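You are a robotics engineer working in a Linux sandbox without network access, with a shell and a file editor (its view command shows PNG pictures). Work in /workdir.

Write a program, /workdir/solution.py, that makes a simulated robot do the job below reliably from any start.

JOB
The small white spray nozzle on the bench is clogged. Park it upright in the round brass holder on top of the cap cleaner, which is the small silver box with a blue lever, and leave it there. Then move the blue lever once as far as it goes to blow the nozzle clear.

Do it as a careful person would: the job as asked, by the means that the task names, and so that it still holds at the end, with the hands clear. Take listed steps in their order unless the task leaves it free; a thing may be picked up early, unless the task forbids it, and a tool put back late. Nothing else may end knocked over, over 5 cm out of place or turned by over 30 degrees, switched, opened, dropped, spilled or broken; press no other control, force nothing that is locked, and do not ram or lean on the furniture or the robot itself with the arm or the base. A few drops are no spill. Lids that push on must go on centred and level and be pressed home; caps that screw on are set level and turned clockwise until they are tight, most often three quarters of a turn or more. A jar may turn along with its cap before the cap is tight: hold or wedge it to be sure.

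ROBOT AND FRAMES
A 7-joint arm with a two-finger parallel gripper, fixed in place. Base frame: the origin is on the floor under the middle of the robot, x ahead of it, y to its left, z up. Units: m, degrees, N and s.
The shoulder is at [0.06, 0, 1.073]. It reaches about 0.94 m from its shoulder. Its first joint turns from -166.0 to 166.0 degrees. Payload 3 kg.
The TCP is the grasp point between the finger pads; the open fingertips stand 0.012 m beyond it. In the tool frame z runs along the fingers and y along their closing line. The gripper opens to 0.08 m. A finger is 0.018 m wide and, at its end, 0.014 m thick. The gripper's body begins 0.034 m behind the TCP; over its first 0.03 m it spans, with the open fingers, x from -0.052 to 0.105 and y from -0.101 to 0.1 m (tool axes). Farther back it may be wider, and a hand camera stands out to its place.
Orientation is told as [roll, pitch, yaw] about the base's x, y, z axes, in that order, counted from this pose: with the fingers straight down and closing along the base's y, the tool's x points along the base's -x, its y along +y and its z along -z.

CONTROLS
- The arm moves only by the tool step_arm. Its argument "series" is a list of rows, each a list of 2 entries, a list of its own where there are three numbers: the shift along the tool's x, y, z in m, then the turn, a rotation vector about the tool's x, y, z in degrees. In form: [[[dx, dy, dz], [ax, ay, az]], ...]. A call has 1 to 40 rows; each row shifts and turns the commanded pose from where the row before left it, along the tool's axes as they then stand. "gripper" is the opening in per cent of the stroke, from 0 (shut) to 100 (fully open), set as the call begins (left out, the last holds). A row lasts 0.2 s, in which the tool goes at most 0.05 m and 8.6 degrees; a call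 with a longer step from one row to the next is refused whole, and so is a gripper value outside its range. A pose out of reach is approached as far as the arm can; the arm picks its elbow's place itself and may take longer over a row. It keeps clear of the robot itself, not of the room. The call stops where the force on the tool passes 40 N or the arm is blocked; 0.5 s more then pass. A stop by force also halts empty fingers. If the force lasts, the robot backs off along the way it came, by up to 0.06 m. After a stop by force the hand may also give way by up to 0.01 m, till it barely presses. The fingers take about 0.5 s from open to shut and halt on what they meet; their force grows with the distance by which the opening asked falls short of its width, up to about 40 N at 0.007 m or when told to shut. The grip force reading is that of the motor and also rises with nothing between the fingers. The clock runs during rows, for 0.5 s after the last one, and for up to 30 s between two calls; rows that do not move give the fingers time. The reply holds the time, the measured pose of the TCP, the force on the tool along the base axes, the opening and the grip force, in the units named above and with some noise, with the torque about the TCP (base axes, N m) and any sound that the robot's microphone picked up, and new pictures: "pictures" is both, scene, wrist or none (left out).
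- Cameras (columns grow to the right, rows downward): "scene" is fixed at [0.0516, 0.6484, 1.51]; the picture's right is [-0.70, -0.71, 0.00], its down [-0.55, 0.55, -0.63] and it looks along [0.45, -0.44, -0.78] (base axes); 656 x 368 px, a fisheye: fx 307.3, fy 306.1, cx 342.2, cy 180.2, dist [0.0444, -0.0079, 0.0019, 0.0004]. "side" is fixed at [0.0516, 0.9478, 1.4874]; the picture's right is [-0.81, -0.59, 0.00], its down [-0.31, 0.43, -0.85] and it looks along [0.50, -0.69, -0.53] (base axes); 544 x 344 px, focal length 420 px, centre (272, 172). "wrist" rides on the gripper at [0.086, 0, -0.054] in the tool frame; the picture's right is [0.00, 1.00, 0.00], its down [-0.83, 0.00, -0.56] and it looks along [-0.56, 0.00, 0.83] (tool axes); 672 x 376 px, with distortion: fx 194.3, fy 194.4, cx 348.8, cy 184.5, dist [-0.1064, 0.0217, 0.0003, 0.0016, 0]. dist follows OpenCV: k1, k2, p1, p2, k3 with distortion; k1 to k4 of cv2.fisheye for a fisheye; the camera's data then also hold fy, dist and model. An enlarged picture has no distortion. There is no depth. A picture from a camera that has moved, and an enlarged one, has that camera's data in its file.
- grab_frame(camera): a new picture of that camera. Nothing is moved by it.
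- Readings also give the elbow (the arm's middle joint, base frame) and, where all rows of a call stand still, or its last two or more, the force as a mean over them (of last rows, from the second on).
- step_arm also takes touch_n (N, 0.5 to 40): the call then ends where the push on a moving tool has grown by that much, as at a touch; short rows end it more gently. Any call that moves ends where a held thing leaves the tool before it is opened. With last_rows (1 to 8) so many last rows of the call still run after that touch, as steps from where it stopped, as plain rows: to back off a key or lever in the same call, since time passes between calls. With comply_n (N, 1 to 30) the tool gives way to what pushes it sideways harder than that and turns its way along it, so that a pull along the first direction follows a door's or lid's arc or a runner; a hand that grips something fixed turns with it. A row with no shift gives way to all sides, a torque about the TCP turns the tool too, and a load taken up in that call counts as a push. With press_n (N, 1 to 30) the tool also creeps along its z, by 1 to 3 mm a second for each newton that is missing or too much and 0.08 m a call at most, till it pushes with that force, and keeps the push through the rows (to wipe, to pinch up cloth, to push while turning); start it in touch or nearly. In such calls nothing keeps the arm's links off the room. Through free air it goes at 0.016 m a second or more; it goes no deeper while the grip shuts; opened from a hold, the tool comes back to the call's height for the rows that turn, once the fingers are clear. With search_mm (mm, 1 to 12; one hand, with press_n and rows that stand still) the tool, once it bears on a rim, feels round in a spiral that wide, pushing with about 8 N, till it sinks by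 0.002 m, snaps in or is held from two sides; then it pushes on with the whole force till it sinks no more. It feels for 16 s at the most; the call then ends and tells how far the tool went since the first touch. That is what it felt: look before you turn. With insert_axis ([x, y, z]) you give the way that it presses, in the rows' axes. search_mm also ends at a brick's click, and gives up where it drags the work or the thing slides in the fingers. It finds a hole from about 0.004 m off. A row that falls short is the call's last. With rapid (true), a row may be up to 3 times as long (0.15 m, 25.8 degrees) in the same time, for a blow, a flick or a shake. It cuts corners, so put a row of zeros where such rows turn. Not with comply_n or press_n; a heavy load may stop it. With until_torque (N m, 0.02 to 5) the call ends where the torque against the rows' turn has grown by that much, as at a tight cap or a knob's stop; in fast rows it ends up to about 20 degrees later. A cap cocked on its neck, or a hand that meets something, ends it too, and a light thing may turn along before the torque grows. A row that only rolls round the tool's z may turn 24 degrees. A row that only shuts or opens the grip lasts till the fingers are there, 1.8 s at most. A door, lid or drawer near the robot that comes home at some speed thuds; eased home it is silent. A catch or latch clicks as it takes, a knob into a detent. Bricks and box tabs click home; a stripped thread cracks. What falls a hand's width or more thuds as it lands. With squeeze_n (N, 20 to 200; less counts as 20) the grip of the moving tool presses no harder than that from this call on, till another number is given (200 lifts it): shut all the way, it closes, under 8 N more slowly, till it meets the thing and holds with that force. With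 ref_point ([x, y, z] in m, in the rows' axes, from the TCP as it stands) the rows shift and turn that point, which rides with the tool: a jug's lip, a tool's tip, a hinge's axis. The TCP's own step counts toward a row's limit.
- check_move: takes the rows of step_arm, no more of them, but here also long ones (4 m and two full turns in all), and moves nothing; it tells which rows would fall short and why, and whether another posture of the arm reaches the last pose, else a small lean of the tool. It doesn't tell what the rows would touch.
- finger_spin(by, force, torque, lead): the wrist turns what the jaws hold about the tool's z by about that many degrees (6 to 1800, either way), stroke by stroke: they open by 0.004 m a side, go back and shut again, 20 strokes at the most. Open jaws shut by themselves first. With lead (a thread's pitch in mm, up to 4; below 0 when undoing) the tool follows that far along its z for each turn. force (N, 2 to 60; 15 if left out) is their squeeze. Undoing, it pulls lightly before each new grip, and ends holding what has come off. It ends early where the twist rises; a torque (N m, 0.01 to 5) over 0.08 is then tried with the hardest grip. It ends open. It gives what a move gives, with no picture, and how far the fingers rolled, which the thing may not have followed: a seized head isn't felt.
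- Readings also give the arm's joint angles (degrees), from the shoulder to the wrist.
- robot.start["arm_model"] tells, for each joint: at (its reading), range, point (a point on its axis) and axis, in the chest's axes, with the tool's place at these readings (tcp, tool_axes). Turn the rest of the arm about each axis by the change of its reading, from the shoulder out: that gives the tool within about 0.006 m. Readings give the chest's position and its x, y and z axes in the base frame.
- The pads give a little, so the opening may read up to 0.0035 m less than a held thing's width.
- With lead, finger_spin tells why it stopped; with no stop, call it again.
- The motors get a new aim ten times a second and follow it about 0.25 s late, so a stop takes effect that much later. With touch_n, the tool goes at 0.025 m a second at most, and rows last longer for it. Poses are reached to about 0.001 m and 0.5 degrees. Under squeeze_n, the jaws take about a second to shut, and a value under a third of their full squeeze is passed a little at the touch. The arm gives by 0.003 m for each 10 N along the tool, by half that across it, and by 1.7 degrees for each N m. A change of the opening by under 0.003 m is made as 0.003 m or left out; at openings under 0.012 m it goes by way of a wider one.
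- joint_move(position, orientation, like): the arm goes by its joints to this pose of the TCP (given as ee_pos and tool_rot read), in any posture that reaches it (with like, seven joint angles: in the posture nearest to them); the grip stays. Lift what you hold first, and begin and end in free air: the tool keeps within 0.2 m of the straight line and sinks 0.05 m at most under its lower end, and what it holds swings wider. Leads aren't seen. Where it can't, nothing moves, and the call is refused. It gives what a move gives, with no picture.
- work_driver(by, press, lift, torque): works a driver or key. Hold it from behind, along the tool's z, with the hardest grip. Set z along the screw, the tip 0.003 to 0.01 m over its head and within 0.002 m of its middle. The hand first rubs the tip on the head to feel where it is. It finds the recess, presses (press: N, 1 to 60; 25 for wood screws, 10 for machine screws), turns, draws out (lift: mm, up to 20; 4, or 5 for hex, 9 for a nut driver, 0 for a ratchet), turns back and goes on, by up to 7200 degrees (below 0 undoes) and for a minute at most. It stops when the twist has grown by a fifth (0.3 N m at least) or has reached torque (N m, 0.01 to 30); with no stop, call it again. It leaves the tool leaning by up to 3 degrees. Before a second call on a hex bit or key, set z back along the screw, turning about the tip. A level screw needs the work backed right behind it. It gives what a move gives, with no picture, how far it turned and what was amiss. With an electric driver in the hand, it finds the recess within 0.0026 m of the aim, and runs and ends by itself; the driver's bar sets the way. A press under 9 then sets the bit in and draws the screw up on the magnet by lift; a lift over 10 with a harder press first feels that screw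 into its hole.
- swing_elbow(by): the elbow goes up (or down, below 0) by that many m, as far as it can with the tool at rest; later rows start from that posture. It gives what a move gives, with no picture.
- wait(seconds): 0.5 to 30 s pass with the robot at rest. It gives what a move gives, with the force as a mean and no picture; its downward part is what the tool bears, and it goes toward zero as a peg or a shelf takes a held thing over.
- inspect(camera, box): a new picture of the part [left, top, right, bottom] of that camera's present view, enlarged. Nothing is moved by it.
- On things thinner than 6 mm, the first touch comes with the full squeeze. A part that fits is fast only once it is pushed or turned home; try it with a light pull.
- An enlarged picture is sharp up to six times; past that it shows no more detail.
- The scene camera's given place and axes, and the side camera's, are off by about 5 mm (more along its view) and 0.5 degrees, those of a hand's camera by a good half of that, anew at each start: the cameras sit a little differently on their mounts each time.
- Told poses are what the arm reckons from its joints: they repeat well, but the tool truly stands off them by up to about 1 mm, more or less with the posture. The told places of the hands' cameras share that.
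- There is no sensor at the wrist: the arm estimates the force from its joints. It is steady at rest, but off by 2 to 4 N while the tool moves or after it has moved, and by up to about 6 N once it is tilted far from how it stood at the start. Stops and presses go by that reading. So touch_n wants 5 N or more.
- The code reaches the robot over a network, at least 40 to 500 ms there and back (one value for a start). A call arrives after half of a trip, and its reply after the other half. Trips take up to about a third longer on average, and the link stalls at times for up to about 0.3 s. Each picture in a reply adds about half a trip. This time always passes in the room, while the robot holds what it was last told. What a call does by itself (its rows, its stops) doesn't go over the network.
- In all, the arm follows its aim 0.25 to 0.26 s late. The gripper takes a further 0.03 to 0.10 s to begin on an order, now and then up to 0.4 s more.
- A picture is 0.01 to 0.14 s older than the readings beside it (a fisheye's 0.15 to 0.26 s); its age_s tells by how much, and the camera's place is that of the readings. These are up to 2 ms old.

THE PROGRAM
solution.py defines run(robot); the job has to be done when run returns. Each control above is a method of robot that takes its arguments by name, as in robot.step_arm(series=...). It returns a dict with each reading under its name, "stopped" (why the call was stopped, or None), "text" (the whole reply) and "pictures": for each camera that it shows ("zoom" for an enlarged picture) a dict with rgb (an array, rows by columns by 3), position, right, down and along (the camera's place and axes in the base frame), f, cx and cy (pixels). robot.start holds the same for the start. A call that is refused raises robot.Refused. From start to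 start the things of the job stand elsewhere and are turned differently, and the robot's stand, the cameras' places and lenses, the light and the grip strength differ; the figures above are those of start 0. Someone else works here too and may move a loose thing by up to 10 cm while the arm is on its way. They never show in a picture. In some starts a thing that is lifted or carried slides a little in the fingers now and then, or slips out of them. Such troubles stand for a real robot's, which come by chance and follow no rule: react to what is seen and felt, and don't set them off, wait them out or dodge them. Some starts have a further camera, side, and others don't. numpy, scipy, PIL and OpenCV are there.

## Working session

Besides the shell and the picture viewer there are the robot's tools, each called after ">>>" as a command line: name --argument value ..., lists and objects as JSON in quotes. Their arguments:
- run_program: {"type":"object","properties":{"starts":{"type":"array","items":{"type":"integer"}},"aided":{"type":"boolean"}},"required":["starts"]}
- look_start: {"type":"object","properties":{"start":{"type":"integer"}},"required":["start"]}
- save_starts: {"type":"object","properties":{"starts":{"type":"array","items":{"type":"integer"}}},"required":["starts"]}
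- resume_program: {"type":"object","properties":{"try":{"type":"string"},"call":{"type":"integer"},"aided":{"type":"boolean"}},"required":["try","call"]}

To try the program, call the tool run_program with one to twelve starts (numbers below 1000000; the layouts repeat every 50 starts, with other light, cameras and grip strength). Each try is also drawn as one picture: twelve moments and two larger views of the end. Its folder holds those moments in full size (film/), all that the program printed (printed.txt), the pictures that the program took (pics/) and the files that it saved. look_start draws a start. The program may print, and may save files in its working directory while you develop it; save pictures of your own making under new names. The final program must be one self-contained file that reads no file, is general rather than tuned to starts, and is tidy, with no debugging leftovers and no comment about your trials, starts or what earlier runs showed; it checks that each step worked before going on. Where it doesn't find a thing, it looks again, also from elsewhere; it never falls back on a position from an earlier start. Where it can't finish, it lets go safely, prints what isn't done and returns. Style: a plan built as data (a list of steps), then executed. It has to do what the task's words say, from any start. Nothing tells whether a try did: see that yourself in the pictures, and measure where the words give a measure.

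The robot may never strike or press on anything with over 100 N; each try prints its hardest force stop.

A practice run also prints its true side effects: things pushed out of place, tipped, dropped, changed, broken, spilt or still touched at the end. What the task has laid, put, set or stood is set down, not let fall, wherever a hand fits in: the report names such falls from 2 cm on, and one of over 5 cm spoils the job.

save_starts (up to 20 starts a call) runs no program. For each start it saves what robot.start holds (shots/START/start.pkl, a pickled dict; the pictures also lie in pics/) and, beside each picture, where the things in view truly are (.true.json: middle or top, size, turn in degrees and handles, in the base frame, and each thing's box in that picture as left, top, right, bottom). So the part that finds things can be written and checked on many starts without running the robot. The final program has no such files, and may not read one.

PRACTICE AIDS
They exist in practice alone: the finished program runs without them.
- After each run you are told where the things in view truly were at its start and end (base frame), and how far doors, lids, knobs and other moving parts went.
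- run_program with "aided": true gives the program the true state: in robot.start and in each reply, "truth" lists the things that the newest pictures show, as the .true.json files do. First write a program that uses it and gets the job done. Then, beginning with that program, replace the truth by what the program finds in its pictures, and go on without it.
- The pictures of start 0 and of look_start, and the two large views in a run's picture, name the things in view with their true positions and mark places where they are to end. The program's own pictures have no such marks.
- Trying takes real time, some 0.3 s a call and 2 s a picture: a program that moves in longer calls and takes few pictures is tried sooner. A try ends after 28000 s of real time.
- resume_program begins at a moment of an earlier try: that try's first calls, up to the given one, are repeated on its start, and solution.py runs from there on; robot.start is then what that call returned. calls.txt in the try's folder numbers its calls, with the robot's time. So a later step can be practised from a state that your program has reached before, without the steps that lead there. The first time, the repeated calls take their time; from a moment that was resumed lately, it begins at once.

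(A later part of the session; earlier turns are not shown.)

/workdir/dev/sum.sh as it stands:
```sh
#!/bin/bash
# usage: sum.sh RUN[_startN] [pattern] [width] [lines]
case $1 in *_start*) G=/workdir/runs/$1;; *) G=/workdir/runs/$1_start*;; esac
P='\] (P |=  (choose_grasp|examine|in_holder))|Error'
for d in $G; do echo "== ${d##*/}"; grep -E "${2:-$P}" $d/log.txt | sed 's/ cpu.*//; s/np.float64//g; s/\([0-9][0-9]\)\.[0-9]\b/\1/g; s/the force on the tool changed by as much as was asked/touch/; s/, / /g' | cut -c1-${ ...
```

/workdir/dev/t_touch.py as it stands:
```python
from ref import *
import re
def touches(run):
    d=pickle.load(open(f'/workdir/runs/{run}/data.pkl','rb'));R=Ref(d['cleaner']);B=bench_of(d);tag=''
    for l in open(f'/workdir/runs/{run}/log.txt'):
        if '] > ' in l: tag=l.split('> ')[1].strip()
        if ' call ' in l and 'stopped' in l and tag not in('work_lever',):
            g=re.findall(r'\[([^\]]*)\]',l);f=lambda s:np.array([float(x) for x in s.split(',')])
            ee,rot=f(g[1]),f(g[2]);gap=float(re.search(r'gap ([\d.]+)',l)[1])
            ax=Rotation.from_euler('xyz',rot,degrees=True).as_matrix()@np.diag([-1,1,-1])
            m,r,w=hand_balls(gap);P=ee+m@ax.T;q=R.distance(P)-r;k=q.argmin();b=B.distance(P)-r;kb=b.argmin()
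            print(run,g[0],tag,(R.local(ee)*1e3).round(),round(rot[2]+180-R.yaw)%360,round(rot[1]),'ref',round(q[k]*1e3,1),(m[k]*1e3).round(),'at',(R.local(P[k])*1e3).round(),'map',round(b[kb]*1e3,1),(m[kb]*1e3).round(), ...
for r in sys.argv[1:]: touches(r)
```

>>> run_program --starts '[133,134,135,136,137,138,139,101,107,118,128,129]' --aided true

```text
start 133: the program ran to its end; ended at 330 s after 157 calls; force stops 0; side effects: none; picture: runs/022_start133/film.png
truly, at the start (base frame, m): clogged nozzle middle [0.143, 0.537, 0.887], turned 166.0 degrees; cap cleaner spigot top [0.403, 0.573, 0.944], turned -135.0 degrees; cap cleaner air lever middle [0.448, 0.538, 0.977], turned to -0.0 degrees (shut 0.0, open 35.0); compressor switch middle [0.782, 0.316, 1.059], turned to -0.0 degrees (shut 0.0, open 50.0); clogged caps dish middle [0.413, 0.365, 0.888], turned -45.0 degrees; compressor drain valve middle [0.766, 0.271, 0.949], turned to 0.0 degrees (shut 0.0, open 90.0)
truly, at the end (base frame, m): clogged nozzle middle [0.402, 0.573, 0.951], turned -21.0 degrees; cap cleaner spigot top [0.403, 0.573, 0.944], turned -135.0 degrees; cap cleaner air lever middle [0.448, 0.538, 0.977], turned to -0.0 degrees (shut 0.0, open 35.0); ink bottle cap middle [0.134, 0.615, 1.021], turned -45.0 degrees; ink bottle middle [0.134, 0.615, 0.947], turned -45.0 degrees; ink bottle cap middle [0.078, 0.672, 1.021], turned -45.0 degrees; clogged caps dish middle [0.413, 0.365, 0.888], turned -45.0 degrees; ink mixer cup middle [0.262, 0.771, 0.975], slid to -0.0 (shut 0.0, open 0.005); ink bottle middle [0.078, 0.672, 0.947], turned -45.0 degrees; ink mixer switch middle [0.178, 0.729, 0.906], turned to -0.0 degrees (shut 0.0, open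 50.0)
truly, parts that move: cap cleaner air lever turns from 0 (shut) to 35 (open) degrees: -0 at the start, -0 to 35 on the way, -0 at the end; compressor switch turns from 0 (shut) to 50 (open) degrees: -0 at the start, -0 to -0 on the way, -0 at the end; compressor drain valve turns from 0 (shut) to 90 (open) degrees: 0 at the start, 0 to 0 on the way, 0 at the end; ink mixer cup slides from 0 (shut) to 5 (open) mm: -0 at the start, -0 to -0 on the way, -0 at the end; ink mixer switch turns from 0 (shut) to 50 (open) degrees: -0 at the start, -0 to -0 on the way, -0 at the end; black tint pump slides from 0 (shut) to 13 (open) mm: -0 at the start, -0 to -0 on the way, -0 at the end; right aerosol bench drawer slides from 0 (shut) to 360 (open) mm: 0 at the start, 0 to 0 on the way, 0 at the end; middle aerosol bench drawer slides from 0 (shut) to 360 (open) mm: 0 at the start, 0 to 0 on the way, 0 at the end
329.9 1 s been moved once to its stop.

start 134: the program ran to its end; ended at 173 s after 85 calls; force stops 0; side effects: none; picture: runs/022_start134/film.png
truly, at the start (base frame, m): clogged nozzle middle [0.169, 0.506, 0.887], turned 10.0 degrees; cap cleaner spigot top [0.403, 0.573, 0.944], turned -135.0 degrees; cap cleaner air lever middle [0.448, 0.538, 0.977], turned to -0.0 degrees (shut 0.0, open 35.0); clogged caps dish middle [0.568, 0.21, 0.888], turned -45.0 degrees; compressor switch middle [0.782, 0.316, 1.059], turned to -0.0 degrees (shut 0.0, open 50.0)
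truly, at the end (base frame, m): clogged nozzle middle [0.402, 0.573, 0.951], turned -36.0 degrees; cap cleaner spigot top [0.403, 0.573, 0.944], turned -135.0 degrees; cap cleaner air lever middle [0.448, 0.538, 0.977], turned to -0.0 degrees (shut 0.0, open 35.0); ink bottle cap middle [0.134, 0.615, 1.021], turned -45.0 degrees; ink bottle middle [0.134, 0.615, 0.947], turned -45.0 degrees; ink bottle cap middle [0.078, 0.672, 1.021], turned -45.0 degrees; ink mixer cup middle [0.262, 0.771, 0.975], slid to -0.0 (shut 0.0, open 0.005); ink bottle middle [0.078, 0.672, 0.947], turned -45.0 degrees; ink mixer switch middle [0.178, 0.729, 0.906], turned to -0.0 degrees (shut 0.0, open 50.0)
truly, parts that move: cap cleaner air lever turns from 0 (shut) to 35 (open) degrees: -0 at the start, -0 to 35 on the way, -0 at the end; compressor switch turns from 0 (shut) to 50 (open) degrees: -0 at the start, -0 to -0 on the way, -0 at the end; ink mixer cup slides from 0 (shut) to 5 (open) mm: -0 at the start, -0 to -0 on the way, -0 at the end; ink mixer switch turns from 0 (shut) to 50 (open) degrees: -0 at the start, -0 to -0 on the way, -0 at the end; compressor drain valve turns from 0 (shut) to 90 (open) degrees: 0 at the start, 0 to 0 on the way, 0 at the end; black tint pump slides from 0 (shut) to 13 (open) mm: -0 at the start, -0 to -0 on the way, -0 at the end; blue tint pump slides from 0 (shut) to 13 (open) mm: -0 at the start, -0 to -0 on the way, -0 at the end
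172.6 0 s been moved once to its stop.

start 135: the program ran to its end; ended at 242 s after 136 calls; force stops 0; side effects: none; picture: runs/022_start135/film.png
truly, at the start (base frame, m): clogged nozzle middle [0.383, 0.257, 0.887], turned -51.0 degrees; cap cleaner spigot top [0.59, 0.12, 0.944], turned -180.0 degrees; cap cleaner air lever middle [0.597, 0.064, 0.977], turned to -0.0 degrees (shut 0.0, open 35.0); ink bottle cap middle [0.43, 0.34, 1.021], turned -90.0 degrees; ink bottle cap middle [0.43, 0.42, 1.021], turned -90.0 degrees; ink bottle middle [0.43, 0.34, 0.947], turned -90.0 degrees; ink bottle middle [0.43, 0.42, 0.947], turned -90.0 degrees; ink mixer cup middle [0.63, 0.36, 0.975], slid to -0.0 (shut 0.0, open 0.005); ink mixer switch middle [0.541, 0.39, 0.906], turned to -0.0 degrees (shut 0.0, open 50.0)
truly, at the end (base frame, m): clogged nozzle middle [0.588, 0.121, 0.951], turned -112.0 degrees; cap cleaner spigot top [0.59, 0.12, 0.944], turned -180.0 degrees; cap cleaner air lever middle [0.597, 0.064, 0.977], turned to -0.0 degrees (shut 0.0, open 35.0); ink bottle cap middle [0.43, 0.34, 1.021], turned -90.0 degrees; ink bottle middle [0.43, 0.34, 0.947], turned -90.0 degrees; ink bottle cap middle [0.43, 0.42, 1.021], turned -90.0 degrees; ink mixer cup middle [0.63, 0.36, 0.975], slid to -0.0 (shut 0.0, open 0.005); ink bottle middle [0.43, 0.42, 0.947], turned -90.0 degrees; clogged caps dish middle [0.45, -0.141, 0.888], turned -90.0 degrees; ink mixer switch middle [0.541, 0.39, 0.906], turned to -0.0 degrees (shut 0.0, open 50.0)
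truly, parts that move: cap cleaner air lever turns from 0 (shut) to 35 (open) degrees: -0 at the start, -0 to 35 on the way, -0 at the end; ink mixer cup slides from 0 (shut) to 5 (open) mm: -0 at the start, -0 to -0 on the way, -0 at the end; ink mixer switch turns from 0 (shut) to 50 (open) degrees: -0 at the start, -0 to -0 on the way, -0 at the end; compressor switch turns from 0 (shut) to 50 (open) degrees: -0 at the start, -0 to -0 on the way, -0 at the end; compressor drain valve turns from 0 (shut) to 90 (open) degrees: 0 at the start, 0 to 0 on the way, 0 at the end; black tint pump slides from 0 (shut) to 13 (open) mm: -0 at the start, -0 to -0 on the way, -0 at the end; blue tint pump slides from 0 (shut) to 13 (open) mm: -0 at the start, -0 to -0 on the way, -0 at the end; yellow tint pump slides from 0 (shut) to 13 (open) mm: -0 at the start, -0 to -0 on the way, -0 at the end
242.1 1 s been moved once to its stop.

start 136: the program ran to its end; ended at 3043 s after 1518 calls; force stops 3, the hardest at 58 N; side effects: clogged cap tipped; clogged cap on the floor; stirrer was pushed out of place; stirrer was pushed out of place; picture: runs/022_start136/film.png
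truly, at the start (base frame, m): clogged nozzle middle [0.181, 0.597, 0.887], turned -28.0 degrees; cap cleaner spigot top [0.332, 0.573, 0.944], turned -135.0 degrees; cap cleaner air lever middle [0.377, 0.538, 0.977], turned to -0.0 degrees (shut 0.0, open 35.0); ink bottle cap middle [0.064, 0.615, 1.021], turned -45.0 degrees; ink bottle cap middle [0.007, 0.672, 1.021], turned -45.0 degrees; ink bottle middle [0.064, 0.615, 0.947], turned -45.0 degrees; ink bottle middle [0.007, 0.672, 0.947], turned -45.0 degrees; stirring stick middle [-0.138, 0.81, 0.988], turned -45.0 degrees
truly, at the end (base frame, m): clogged nozzle middle [0.112, 0.294, 0.007], turned 89.0 degrees; cap cleaner spigot top [0.332, 0.573, 0.944], turned -135.0 degrees; cap cleaner air lever middle [0.377, 0.538, 0.977], turned to -0.0 degrees (shut 0.0, open 35.0); ink bottle cap middle [0.064, 0.615, 1.021], turned -45.0 degrees; ink bottle middle [0.064, 0.615, 0.947], turned -45.0 degrees; clogged caps dish middle [0.335, 0.372, 0.888], turned -45.0 degrees; ink bottle cap middle [0.007, 0.672, 1.021], turned -45.0 degrees; ink mixer cup middle [0.191, 0.771, 0.975], slid to -0.0 (shut 0.0, open 0.005); ink bottle middle [0.007, 0.672, 0.947], turned -45.0 degrees; ink mixer switch middle [0.107, 0.729, 0.906], turned to -0.0 degrees (shut 0.0, open 50.0)
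truly, parts that move: cap cleaner air lever turns from 0 (shut) to 35 (open) degrees: -0 at the start, -0 to -0 on the way, -0 at the end; ink mixer cup slides from 0 (shut) to 5 (open) mm: -0 at the start, -0 to -0 on the way, -0 at the end; compressor switch turns from 0 (shut) to 50 (open) degrees: -0 at the start, -0 to -0 on the way, -0 at the end; compressor drain valve turns from 0 (shut) to 90 (open) degrees: 0 at the start, 0 to 0 on the way, 0 at the end; ink mixer switch turns from 0 (shut) to 50 (open) degrees: -0 at the start, -0 to -0 on the way, -0 at the end; right aerosol bench drawer slides from 0 (shut) to 360 (open) mm: 0 at the start, 0 to 0 on the way, 0 at the end; black tint pump slides from 0 (shut) to 13 (open) mm: -0 at the start, -0 to -0 on the way, -0 at the end; blue tint pump slides from 0 (shut) to 13 (open) mm: -0 at the start, -0 to -0 on the way, -0 at the end
3042.7 20 e holder; take the hand clear.

start 137: the program ran to its end; ended at 202 s after 110 calls; force stops 0; side effects: none; picture: runs/022_start137/film.png
truly, at the start (base frame, m): clogged nozzle middle [0.21, 0.582, 0.887], turned -169.0 degrees; cap cleaner spigot top [0.297, 0.537, 0.944], turned -135.0 degrees; cap cleaner air lever middle [0.341, 0.503, 0.977], turned to -0.0 degrees (shut 0.0, open 35.0); compressor switch middle [0.676, 0.28, 1.059], turned to -0.0 degrees (shut 0.0, open 50.0); compressor drain valve middle [0.66, 0.236, 0.949], turned to 0.0 degrees (shut 0.0, open 90.0); clogged caps dish middle [0.404, 0.233, 0.888], turned -45.0 degrees
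truly, at the end (base frame, m): clogged nozzle middle [0.297, 0.538, 0.951], turned -133.0 degrees; cap cleaner spigot top [0.297, 0.537, 0.944], turned -135.0 degrees; cap cleaner air lever middle [0.341, 0.503, 0.977], turned to -0.0 degrees (shut 0.0, open 35.0); ink bottle cap middle [0.028, 0.58, 1.021], turned -45.0 degrees; ink bottle middle [0.028, 0.58, 0.947], turned -45.0 degrees; ink bottle cap middle [-0.028, 0.636, 1.021], turned -45.0 degrees; ink mixer cup middle [0.156, 0.735, 0.975], slid to -0.0 (shut 0.0, open 0.005); ink bottle middle [-0.028, 0.636, 0.947], turned -45.0 degrees; ink mixer switch middle [0.072, 0.694, 0.906], turned to -0.0 degrees (shut 0.0, open 50.0); clogged caps dish middle [0.404, 0.233, 0.888], turned -45.0 degrees
truly, parts that move: cap cleaner air lever turns from 0 (shut) to 35 (open) degrees: -0 at the start, -0 to 35 on the way, -0 at the end; compressor switch turns from 0 (shut) to 50 (open) degrees: -0 at the start, -0 to -0 on the way, -0 at the end; compressor drain valve turns from 0 (shut) to 90 (open) degrees: 0 at the start, 0 to 0 on the way, 0 at the end; ink mixer cup slides from 0 (shut) to 5 (open) mm: -0 at the start, -0 to -0 on the way, -0 at the end; ink mixer switch turns from 0 (shut) to 50 (open) degrees: -0 at the start, -0 to -0 on the way, -0 at the end; black tint pump slides from 0 (shut) to 13 (open) mm: -0 at the start, -0 to -0 on the way, -0 at the end; right aerosol bench drawer slides from 0 (shut) to 360 (open) mm: 0 at the start, 0 to 0 on the way, 0 at the end
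201.7 0 s been moved once to its stop.

start 138: the program ran to its end; ended at 150 s after 86 calls; force stops 0; side effects: none; picture: runs/022_start138/film.png
truly, at the start (base frame, m): clogged nozzle middle [0.445, 0.383, 0.887], turned 71.0 degrees; cap cleaner spigot top [0.368, 0.537, 0.944], turned -135.0 degrees; cap cleaner air lever middle [0.412, 0.503, 0.977], turned to -0.0 degrees (shut 0.0, open 35.0); compressor switch middle [0.747, 0.28, 1.059], turned to -0.0 degrees (shut 0.0, open 50.0); clogged caps dish middle [0.444, 0.263, 0.888], turned -45.0 degrees
truly, at the end (base frame, m): clogged nozzle middle [0.366, 0.537, 0.951], turned 57.0 degrees; cap cleaner spigot top [0.368, 0.537, 0.944], turned -135.0 degrees; cap cleaner air lever middle [0.412, 0.503, 0.977], turned to -0.0 degrees (shut 0.0, open 35.0); ink bottle cap middle [0.099, 0.58, 1.021], turned -45.0 degrees; ink bottle middle [0.099, 0.58, 0.947], turned -45.0 degrees; ink bottle cap middle [0.042, 0.636, 1.021], turned -45.0 degrees; ink mixer cup middle [0.226, 0.735, 0.975], slid to -0.0 (shut 0.0, open 0.005); ink bottle middle [0.042, 0.636, 0.947], turned -45.0 degrees; clogged caps dish middle [0.444, 0.263, 0.888], turned -45.0 degrees; ink mixer switch middle [0.142, 0.694, 0.906], turned to -0.0 degrees (shut 0.0, open 50.0)
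truly, parts that move: cap cleaner air lever turns from 0 (shut) to 35 (open) degrees: -0 at the start, -0 to 35 on the way, -0 at the end; compressor switch turns from 0 (shut) to 50 (open) degrees: -0 at the start, -0 to -0 on the way, -0 at the end; ink mixer cup slides from 0 (shut) to 5 (open) mm: -0 at the start, -0 to -0 on the way, -0 at the end; ink mixer switch turns from 0 (shut) to 50 (open) degrees: -0 at the start, -0 to -0 on the way, -0 at the end; compressor drain valve turns from 0 (shut) to 90 (open) degrees: 0 at the start, 0 to 0 on the way, 0 at the end; black tint pump slides from 0 (shut) to 13 (open) mm: -0 at the start, -0 to -0 on the way, -0 at the end; right aerosol bench drawer slides from 0 (shut) to 360 (open) mm: 0 at the start, 0 to 0 on the way, 0 at the end
150.1 0 s been moved once to its stop.

start 139: the program ran to its end; ended at 173 s after 101 calls; force stops 0; side effects: none; picture: runs/022_start139/film.png
truly, at the start (base frame, m): clogged nozzle middle [0.413, -0.174, 0.887], turned -35.0 degrees; cap cleaner spigot top [0.537, -0.368, 0.944], turned 135.0 degrees; cap cleaner air lever middle [0.503, -0.412, 0.977], turned to -0.0 degrees (shut 0.0, open 35.0); ink bottle cap middle [0.58, -0.099, 1.021], turned -135.0 degrees; ink bottle cap middle [0.636, -0.042, 1.021], turned -135.0 degrees; ink bottle middle [0.58, -0.099, 0.947], turned -135.0 degrees; ink mixer cup middle [0.735, -0.226, 0.975], slid to -0.0 (shut 0.0, open 0.005); ink bottle middle [0.636, -0.042, 0.947], turned -135.0 degrees; ink mixer switch middle [0.694, -0.142, 0.906], turned to -0.0 degrees (shut 0.0, open 50.0); black tint pump middle [0.94, -0.127, 1.224], slid to -0.0 (shut 0.0, open 0.013)
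truly, at the end (base frame, m): clogged nozzle middle [0.537, -0.368, 0.951], turned -35.0 degrees; cap cleaner spigot top [0.537, -0.368, 0.944], turned 135.0 degrees; cap cleaner air lever middle [0.503, -0.412, 0.977], turned to -0.0 degrees (shut 0.0, open 35.0); ink bottle cap middle [0.58, -0.099, 1.021], turned -135.0 degrees; clogged caps dish middle [0.366, -0.342, 0.888], turned -135.0 degrees; ink bottle middle [0.58, -0.099, 0.947], turned -135.0 degrees; ink bottle cap middle [0.636, -0.042, 1.021], turned -135.0 degrees; ink mixer cup middle [0.735, -0.226, 0.975], slid to -0.0 (shut 0.0, open 0.005); ink bottle middle [0.636, -0.042, 0.947], turned -135.0 degrees; ink mixer switch middle [0.694, -0.142, 0.906], turned to -0.0 degrees (shut 0.0, open 50.0)
truly, parts that move: cap cleaner air lever turns from 0 (shut) to 35 (open) degrees: -0 at the start, -0 to 35 on the way, -0 at the end; ink mixer cup slides from 0 (shut) to 5 (open) mm: -0 at the start, -0 to -0 on the way, -0 at the end; ink mixer switch turns from 0 (shut) to 50 (open) degrees: -0 at the start, -0 to -0 on the way, -0 at the end; black tint pump slides from 0 (shut) to 13 (open) mm: -0 at the start, -0 to -0 on the way, -0 at the end; compressor switch turns from 0 (shut) to 50 (open) degrees: -0 at the start, -0 to -0 on the way, -0 at the end; compressor drain valve turns from 0 (shut) to 90 (open) degrees: 0 at the start, 0 to 0 on the way, 0 at the end; blue tint pump slides from 0 (shut) to 13 (open) mm: -0 at the start, -0 to -0 on the way, -0 at the end; yellow tint pump slides from 0 (shut) to 13 (open) mm: -0 at the start, -0 to -0 on the way, -0 at the end
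172.8 0 s been moved once to its stop.

start 101: the program ran to its end; ended at 282 s after 130 calls; force stops 0; side effects: none; picture: runs/022_start101/film.png
truly, at the start (base frame, m): clogged nozzle middle [0.387, 0.507, 0.887], turned -107.0 degrees; cap cleaner spigot top [0.297, 0.537, 0.944], turned -135.0 degrees; cap cleaner air lever middle [0.341, 0.503, 0.977], turned to -0.0 degrees (shut 0.0, open 35.0); ink bottle cap middle [0.028, 0.58, 1.021], turned -45.0 degrees; ink bottle cap middle [-0.028, 0.636, 1.021], turned -45.0 degrees; ink bottle middle [0.028, 0.58, 0.947], turned -45.0 degrees; ink bottle middle [-0.028, 0.636, 0.947], turned -45.0 degrees; ink mixer cup middle [0.155, 0.735, 0.975], slid to -0.0 (shut 0.0, open 0.005); ink mixer switch middle [0.072, 0.694, 0.906], turned to -0.0 degrees (shut 0.0, open 50.0)
truly, at the end (base frame, m): clogged nozzle middle [0.296, 0.537, 0.951], turned -96.0 degrees; cap cleaner spigot top [0.297, 0.537, 0.944], turned -135.0 degrees; cap cleaner air lever middle [0.341, 0.503, 0.977], turned to -0.0 degrees (shut 0.0, open 35.0); ink bottle cap middle [0.028, 0.58, 1.021], turned -45.0 degrees; ink bottle middle [0.028, 0.58, 0.947], turned -45.0 degrees; ink bottle cap middle [-0.028, 0.636, 1.021], turned -45.0 degrees; ink mixer cup middle [0.155, 0.735, 0.975], slid to -0.0 (shut 0.0, open 0.005); ink bottle middle [-0.028, 0.636, 0.947], turned -45.0 degrees; ink mixer switch middle [0.072, 0.694, 0.906], turned to -0.0 degrees (shut 0.0, open 50.0); clogged caps dish middle [0.394, 0.243, 0.888], turned -45.0 degrees
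truly, parts that move: cap cleaner air lever turns from 0 (shut) to 35 (open) degrees: -0 at the start, -0 to 35 on the way, -0 at the end; ink mixer cup slides from 0 (shut) to 5 (open) mm: -0 at the start, -0 to -0 on the way, -0 at the end; ink mixer switch turns from 0 (shut) to 50 (open) degrees: -0 at the start, -0 to -0 on the way, -0 at the end; compressor switch turns from 0 (shut) to 50 (open) degrees: -0 at the start, -0 to -0 on the way, -0 at the end; compressor drain valve turns from 0 (shut) to 90 (open) degrees: 0 at the start, 0 to 0 on the way, 0 at the end; black tint pump slides from 0 (shut) to 13 (open) mm: -0 at the start, -0 to -0 on the way, -0 at the end; blue tint pump slides from 0 (shut) to 13 (open) mm: -0 at the start, -0 to -0 on the way, -0 at the end; yellow tint pump slides from 0 (shut) to 13 (open) mm: -0 at the start, -0 to -0 on the way, -0 at the end
281.4 0 s been moved once to its stop.

start 107: the program ran to its end; ended at 227 s after 105 calls; force stops 0; side effects: none; picture: runs/022_start107/film.png
truly, at the start (base frame, m): clogged nozzle middle [0.013, 0.672, 0.887], turned -28.0 degrees; cap cleaner spigot top [0.368, 0.537, 0.944], turned -135.0 degrees; cap cleaner air lever middle [0.412, 0.503, 0.977], turned to -0.0 degrees (shut 0.0, open 35.0); ink bottle cap middle [0.099, 0.58, 1.021], turned -45.0 degrees; ink bottle cap middle [0.042, 0.636, 1.021], turned -45.0 degrees; ink bottle middle [0.099, 0.58, 0.947], turned -45.0 degrees; ink bottle middle [0.042, 0.636, 0.947], turned -45.0 degrees; stirring stick middle [-0.103, 0.774, 0.988], turned -45.0 degrees; stirring stick middle [-0.067, 0.81, 0.988], turned -45.0 degrees
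truly, at the end (base frame, m): clogged nozzle middle [0.368, 0.537, 0.951], turned 0.0 degrees; cap cleaner spigot top [0.368, 0.537, 0.944], turned -135.0 degrees; cap cleaner air lever middle [0.412, 0.503, 0.977], turned to -0.0 degrees (shut 0.0, open 35.0); ink bottle cap middle [0.099, 0.58, 1.021], turned -45.0 degrees; clogged caps dish middle [0.349, 0.358, 0.888], turned -45.0 degrees; ink bottle middle [0.099, 0.58, 0.947], turned -45.0 degrees; ink bottle cap middle [0.042, 0.636, 1.021], turned -45.0 degrees; ink mixer cup middle [0.226, 0.735, 0.975], slid to -0.0 (shut 0.0, open 0.005); ink bottle middle [0.042, 0.636, 0.947], turned -45.0 degrees; ink mixer switch middle [0.142, 0.694, 0.906], turned to -0.0 degrees (shut 0.0, open 50.0)
truly, parts that move: cap cleaner air lever turns from 0 (shut) to 35 (open) degrees: -0 at the start, -0 to 35 on the way, -0 at the end; ink mixer cup slides from 0 (shut) to 5 (open) mm: -0 at the start, -0 to -0 on the way, -0 at the end; ink mixer switch turns from 0 (shut) to 50 (open) degrees: -0 at the start, -0 to -0 on the way, -0 at the end; compressor switch turns from 0 (shut) to 50 (open) degrees: -0 at the start, -0 to -0 on the way, -0 at the end; compressor drain valve turns from 0 (shut) to 90 (open) degrees: 0 at the start, 0 to 0 on the way, 0 at the end; black tint pump slides from 0 (shut) to 13 (open) mm: -0 at the start, -0 to -0 on the way, -0 at the end; blue tint pump slides from 0 (shut) to 13 (open) mm: -0 at the start, -0 to -0 on the way, -0 at the end; yellow tint pump slides from 0 (shut) to 13 (open) mm: -0 at the start, -0 to -0 on the way, -0 at the end
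226.8 0 s been moved once to its stop.

start 118: the program ran to its end; ended at 224 s after 126 calls; force stops 0; side effects: none; picture: runs/022_start118/film.png
truly, at the start (base frame, m): clogged nozzle middle [0.192, 0.668, 0.887], turned 55.0 degrees; cap cleaner spigot top [0.403, 0.573, 0.944], turned -135.0 degrees; cap cleaner air lever middle [0.448, 0.538, 0.977], turned to -0.0 degrees (shut 0.0, open 35.0); clogged caps dish middle [0.424, 0.31, 0.888], turned -45.0 degrees
truly, at the end (base frame, m): clogged nozzle middle [0.403, 0.573, 0.951], turned 56.0 degrees; cap cleaner spigot top [0.403, 0.573, 0.944], turned -135.0 degrees; cap cleaner air lever middle [0.448, 0.538, 0.977], turned to -0.0 degrees (shut 0.0, open 35.0); ink bottle cap middle [0.134, 0.615, 1.021], turned -45.0 degrees; ink bottle middle [0.134, 0.615, 0.947], turned -45.0 degrees; ink bottle cap middle [0.078, 0.672, 1.021], turned -45.0 degrees; clogged caps dish middle [0.424, 0.31, 0.888], turned -45.0 degrees; ink mixer cup middle [0.262, 0.771, 0.975], slid to -0.0 (shut 0.0, open 0.005); ink bottle middle [0.078, 0.672, 0.947], turned -45.0 degrees; ink mixer switch middle [0.178, 0.729, 0.906], turned to -0.0 degrees (shut 0.0, open 50.0)
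truly, parts that move: cap cleaner air lever turns from 0 (shut) to 35 (open) degrees: -0 at the start, -0 to 35 on the way, -0 at the end; ink mixer cup slides from 0 (shut) to 5 (open) mm: -0 at the start, -0 to -0 on the way, -0 at the end; ink mixer switch turns from 0 (shut) to 50 (open) degrees: -0 at the start, -0 to -0 on the way, -0 at the end; compressor switch turns from 0 (shut) to 50 (open) degrees: -0 at the start, -0 to -0 on the way, -0 at the end; compressor drain valve turns from 0 (shut) to 90 (open) degrees: 0 at the start, 0 to 0 on the way, 0 at the end; black tint pump slides from 0 (shut) to 13 (open) mm: -0 at the start, -0 to -0 on the way, -0 at the end; blue tint pump slides from 0 (shut) to 13 (open) mm: -0 at the start, -0 to -0 on the way, -0 at the end; right aerosol bench drawer slides from 0 (shut) to 360 (open) mm: 0 at the start, 0 to 0 on the way, 0 at the end
224.2 0 s been moved once to its stop.

start 128: the program ran to its end; ended at 372 s after 151 calls; force stops 0; side effects: none; picture: runs/022_start128/film.png
truly, at the start (base frame, m): clogged nozzle middle [0.379, -0.708, 0.887], turned -47.0 degrees; cap cleaner spigot top [0.37, -0.59, 0.944], turned 90.0 degrees; cap cleaner air lever middle [0.314, -0.597, 0.977], turned to -0.0 degrees (shut 0.0, open 35.0); compressor switch middle [-0.08, -0.676, 1.059], turned to -0.0 degrees (shut 0.0, open 50.0); clogged caps dish middle [0.17, -0.531, 0.888], turned -180.0 degrees; compressor drain valve middle [-0.1, -0.633, 0.949], turned to 0.0 degrees (shut 0.0, open 90.0)
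truly, at the end (base frame, m): clogged nozzle middle [0.371, -0.589, 0.951], turned -99.0 degrees; cap cleaner spigot top [0.37, -0.59, 0.944], turned 90.0 degrees; cap cleaner air lever middle [0.314, -0.597, 0.977], turned to -0.0 degrees (shut 0.0, open 35.0); ink bottle cap middle [0.59, -0.43, 1.021], turned -180.0 degrees; ink bottle middle [0.59, -0.43, 0.947], turned -180.0 degrees; ink bottle cap middle [0.67, -0.43, 1.021], turned -180.0 degrees; ink mixer cup middle [0.61, -0.63, 0.975], slid to -0.0 (shut 0.0, open 0.005); clogged caps dish middle [0.17, -0.531, 0.888], turned -180.0 degrees; ink bottle middle [0.67, -0.43, 0.947], turned -180.0 degrees; ink mixer switch middle [0.64, -0.541, 0.906], turned to -0.0 degrees (shut 0.0, open 50.0)
truly, parts that move: cap cleaner air lever turns from 0 (shut) to 35 (open) degrees: -0 at the start, -0 to 35 on the way, -0 at the end; compressor switch turns from 0 (shut) to 50 (open) degrees: -0 at the start, -0 to -0 on the way, -0 at the end; compressor drain valve turns from 0 (shut) to 90 (open) degrees: 0 at the start, 0 to 0 on the way, 0 at the end; ink mixer cup slides from 0 (shut) to 5 (open) mm: -0 at the start, -0 to -0 on the way, -0 at the end; ink mixer switch turns from 0 (shut) to 50 (open) degrees: -0 at the start, -0 to -0 on the way, -0 at the end; black tint pump slides from 0 (shut) to 13 (open) mm: -0 at the start, -0 to -0 on the way, -0 at the end; blue tint pump slides from 0 (shut) to 13 (open) mm: -0 at the start, -0 to -0 on the way, -0 at the end
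372.0 2 s been moved once to its stop.

start 129: the program ran to its end; ended at 312 s after 144 calls; force stops 0; side effects: none; picture: runs/022_start129/film.png
truly, at the start (base frame, m): clogged nozzle middle [0.11, 0.692, 0.887], turned -76.0 degrees; cap cleaner spigot top [0.368, 0.537, 0.944], turned -135.0 degrees; cap cleaner air lever middle [0.412, 0.503, 0.977], turned to -0.0 degrees (shut 0.0, open 35.0); clogged caps dish middle [0.38, 0.327, 0.888], turned -45.0 degrees; compressor switch middle [0.747, 0.28, 1.059], turned to -0.0 degrees (shut 0.0, open 50.0)
truly, at the end (base frame, m): clogged nozzle middle [0.367, 0.538, 0.951], turned -96.0 degrees; cap cleaner spigot top [0.368, 0.537, 0.944], turned -135.0 degrees; cap cleaner air lever middle [0.412, 0.503, 0.977], turned to -0.0 degrees (shut 0.0, open 35.0); ink bottle cap middle [0.099, 0.58, 1.021], turned -45.0 degrees; ink bottle middle [0.099, 0.58, 0.947], turned -45.0 degrees; ink bottle cap middle [0.042, 0.636, 1.021], turned -45.0 degrees; clogged caps dish middle [0.38, 0.327, 0.888], turned -45.0 degrees; ink mixer cup middle [0.226, 0.735, 0.975], slid to -0.0 (shut 0.0, open 0.005); ink bottle middle [0.042, 0.636, 0.947], turned -45.0 degrees; ink mixer switch middle [0.142, 0.694, 0.906], turned to -0.0 degrees (shut 0.0, open 50.0)
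truly, parts that move: cap cleaner air lever turns from 0 (shut) to 35 (open) degrees: -0 at the start, -0 to 35 on the way, -0 at the end; compressor switch turns from 0 (shut) to 50 (open) degrees: -0 at the start, -0 to -0 on the way, -0 at the end; ink mixer cup slides from 0 (shut) to 5 (open) mm: -0 at the start, -0 to -0 on the way, -0 at the end; ink mixer switch turns from 0 (shut) to 50 (open) degrees: -0 at the start, -0 to -0 on the way, -0 at the end; compressor drain valve turns from 0 (shut) to 90 (open) degrees: 0 at the start, 0 to 0 on the way, 0 at the end; black tint pump slides from 0 (shut) to 13 (open) mm: -0 at the start, -0 to -0 on the way, -0 at the end; middle aerosol bench drawer slides from 0 (shut) to 360 (open) mm: 0 at the start, 0 to 0 on the way, 0 at the end
312.3 1 s been moved once to its stop.
```

```bash
cd /workdir; dev/sum.sh 022_start136 '\] (P  Could|=  (choose_grasp|examine|way)|   swing joint)|Error' 150 22; dev/sum.sh 022_start136 '\] (P  Could)' 130 22 | cut -c1-8,20-130; cd dev; python3 t_touch.py 022_start136 2>&1 | cut -c14-200 | head -12
```

```text
== 022_start136
[  62]    swing joint_move None [0.2896 0.5699 1.1996] [-0.3 30 -175] [54 2.6 22 101 -31 68 -98] 
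[  77] =  way (([-23 -24 134] 46 35) 'room' [93 46] [46] 'z' [240 240 240 187 134 134 134])
[  80] =  way (([-106 -81 86] 210 18) 'room' [46 34] [33] 'z' [135 135 135 188 86 86 86])
[  87] =  way (([-103 -104 85] 330 -15) 'room' [34 40] [23] 'z' [86 102 111 114 110 105 85])
[  94] =  examine ([-124 -92 11] ([-123 -90 8.1] [0.0 -0.0 1.0]))
[  94] =  choose_grasp (([-123 -90 20] 180 35) 0 'gap' 26 'room' 25 0.04)
[  94] =  way (([-123 -90 32] 180 35) 'room' [40 31] [24] 'z' [84 89 112 103 77 59 32])
[ 114] =  way (([-0.1 0.2 97] 46 35) 'room' [32 12] [12] 'z' [32 42 45 148 102 102 97])
[ 120] P  Could not park the nozzle in the holder: the nozzle slipped out of the fingers.
[ 125] =  way (([-58 -119 83] 315 18) 'room' [27 38] [25] 'z' [144 144 144 113 83 83 83])
[ 128] =  way (([-50 -157 82] 255 -15) 'room' [38 35] [30] 'z' [83 83 83 82 82 82 82])
[ 132] =  examine ([-44 -133 7.5] None)
[ 132] =  way (([-33 -91 243] 255 35) 'room' [35 36] [35] 'z' [81 81 81 162 243 243 243])
[ 139] =  way (([-114 -204 226] 225 0) 'room' [36 90] [36] 'z' [244 244 244 235 226 226 226])
[ 143] =  way (([5.9 -219 226] 300 0) 'room' [90 145] [90] 'z' [226 226 226 226 226 226 226])
[ 148] =  way (([-98 -44 86] 105 18) 'room' [145 34] [34] 'z' [226 226 226 156 86 86 86])
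[ 160] =  way (([-99 -24 89] 0 0) 'room' [35 32] [22] 'z' [87 87 92 92 96 89 89])
[ 165] =  examine ([-103 -24 11] ([-101 -23 7.6] [0.3 0.95 0.0]))
[ 165] =  choose_grasp (([-102 -23 15] 20 10) 2 'gap' 26 'room' 11 1.14)
[ 165] =  way (([-145 -23 243] 0 35) 'room' [32 48] [32] 'z' [89 89 89 166 243 243 243])
[ 173] =  way (([-15 -72 226] 330 0) 'room' [48 69] [48] 'z' [243 243 243 235 226 226 226])
[ 177] =  way (([-126 -119 226] 255 0) 'room' [70 90] [70] 'z' [226 226 226 226 226 226 226])
== 022_s
[ 120] P park the nozzle in the holder: the nozzle slipped out of the fingers.
[ 323] P stand the nozzle where it can be taken: the nozzle slipped out of the fingers.
[ 557] P find the nozzle: the nozzle is not in sight.
[ 617] P find the nozzle: the place cannot be seen from within reach.
[ 857] P find the nozzle: the nozzle is not in sight.
[1112] P find the nozzle: the nozzle is not in sight.
[1151] P find the nozzle: the place cannot be seen from within reach.
[1294] P find the nozzle: stopped in row 14: the force on the tool passed its limit at 58 N (the readings are from afte
[1430] P find the nozzle: the place cannot be seen from within reach.
[1649] P find the nozzle: the nozzle is not in sight.
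[1765] P find the nozzle: the place cannot be seen from within reach.
[1806] P find the nozzle: the nozzle slipped out of the fingers.
[1860] P find the nozzle: stopped in row 31: the force on the tool passed its limit at 40 N (the readings are from afte
[2228] P find the nozzle: the nozzle is not in sight.
[2252] P find the nozzle: the place cannot be seen from within reach.
[2482] P find the nozzle: the nozzle is not in sight.
[2730] P find the nozzle: stopped in row 4: touch.
[2790] P find the nozzle: the place cannot be seen from within reach.
[3012] P find the nozzle: the nozzle is not in sight.
[3036] P find the nozzle: the place cannot be seen from within reach.
 120.5 park [ -44. -134.  144.] 303 20 ref 27.3 [ -7. -91. -46.] at [ 19. -65. 185.] map 27.4 [ -7. -91. -46.] F -1.0, 0.8, -0.6
 244.6 lower_and_release [ -30. -150.   17.] 45 10 ref 48.5 [ 94. -10. -60.] at [ 20. -85.  92.] map 48.6 [ 94. -10. -60.] F -2.1, 0.4, 1.1
 286.7 lower_and_release [ -30. -151.   16.] 265 -20 ref 57.9 [   0.   92. -100.] at [-125. -177.  110.] map 39.4 [  7. -91. -46.] F -0.7, 0.3, -0.1
 323.2 set_down [ -30. -150.  121.] 330 -1 ref 28.3 [  7. -91. -46.] at [ 22. -74. 166.] map 28.4 [  7. -91. -46.] F -1.7, 1.4, -0.3
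1292.7 examine [-426. -231.  131.] 41 24 ref 1.6 [  0. -80. -86.] at [-503. -197.  213.] map 14.6 [ -6. -23.   8.] F 0.4, 2.1, 2.2
1806.6 examine [-516. -142.  195.] 133 34 ref -10.9 [ -5. -33. -26.] at [-528. -178.  213.] map 59.6 [-6. 40.  8.] F 5.7, 0.7, 2.5
1858.4 examine [-535. -148.  190.] 149 34 ref -11.0 [ -5. -21. -26.] at [-529. -176.  209.] map 66.3 [-6. 23.  8.] F 3.0, -3.0, 1.6
2728.2 examine [ 35. -67. 168.] 290 -22 ref 1.4 [ -6. -24.   8.] at [ 55. -50. 162.] map 1.4 [ -6. -24.   8.] F 0.0, -4.9, -2.9
```

```bash
cd /workdir; for s in 133 135 128 129; do dev/sum.sh 022_start$s '\] (P  Could|=  (choose_grasp))|Error' 130 12; done; cd dev; python3 t_touch.py 022_start133 022_start135 022_start128 022_start129 2>&1 | grep -v lower_and | cut -c10-200 | head
```

```text
== 022_start133
[  85] =  choose_grasp (([-154 -212 19] 86 40) 0 'gap' 26 'room' 24 0.03)
[  92] P  Could not pick up the nozzle: the nozzle is no longer where it was.
[ 222] =  choose_grasp (([-93 -185 19] 241 40) 0 'gap' 26 'room' 25 0.03)
== 022_start135
[  70] =  choose_grasp (([-133 -209 19] 91 40) 0 'gap' 26 'room' 28 0.03)
[  77] P  Could not pick up the nozzle: the nozzle is no longer where it was.
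[ 107] =  choose_grasp (([-164 -196 19] 101 40) 0 'gap' 80 'room' 7.1 1.05)
[ 136] =  choose_grasp (([-164 -196 19] 101 47) 0 'gap' 80 'room' 6.2 1.22)
== 022_start128
[  89] =  choose_grasp (([14 127 17] 106 0) 1 'gap' 80 'room' 5.5 1.51)
[ 157] =  choose_grasp (([14 127 17] 106 0) 1 'gap' 80 'room' 5.5 1.51)
[ 217] P  Could not stand the nozzle where it can be taken: the nozzle slipped out of the fingers.
[ 236] =  choose_grasp (([-61 -100 20] 96 35) 0 'gap' 26 'room' 26 0.02)
[ 253] P  Could not park the nozzle in the holder: the nozzle slipped out of the fingers.
[ 273] =  choose_grasp (([-61 -101 20] 96 35) 0 'gap' 26 'room' 26 0.02)
== 022_start129
[  88] =  choose_grasp (([-317 -79 17] 96 0) 1 'gap' 80 'room' 8.7 1.2)
[ 122] =  choose_grasp (([-317 -79 17] 96 0) 1 'gap' 80 'room' 8.0 1.24)
[ 142] P  Could not stand the nozzle where it can be taken: stopped in row 17: touch.
[ 157] =  choose_grasp (([-315 -66 18] 246 -10) 1 'gap' 80 'room' 6.6 1.41)
[ 213] =  choose_grasp (([-49 -148 20] 56 35) 0 'gap' 26 'room' 25 0.02)
128  217.0 set_down [ -60. -103.  103.] 110 1 ref 22.9 [  7.  91. -46.] at [ 23. -66. 149.] map 23.0 [  7.  91. -46.] F 0.0, -1.2, -1.2
128  253.5 park [-44. -99.  59.] 82 34 ref 47.8 [  0. -80. -86.] at [-131. -136.  130.] map 38.2 [  0. -80. -86.] F -0.9, 1.6, -0.1
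129  139.9 take [-315.  -79.   36.] 96 0 ref 2.5 [ 5. 50.  0.] at [-266.  -69.   36.] map 4.7 [ 6. 51.  8.] F -1.2, 0.4, 0.3
```

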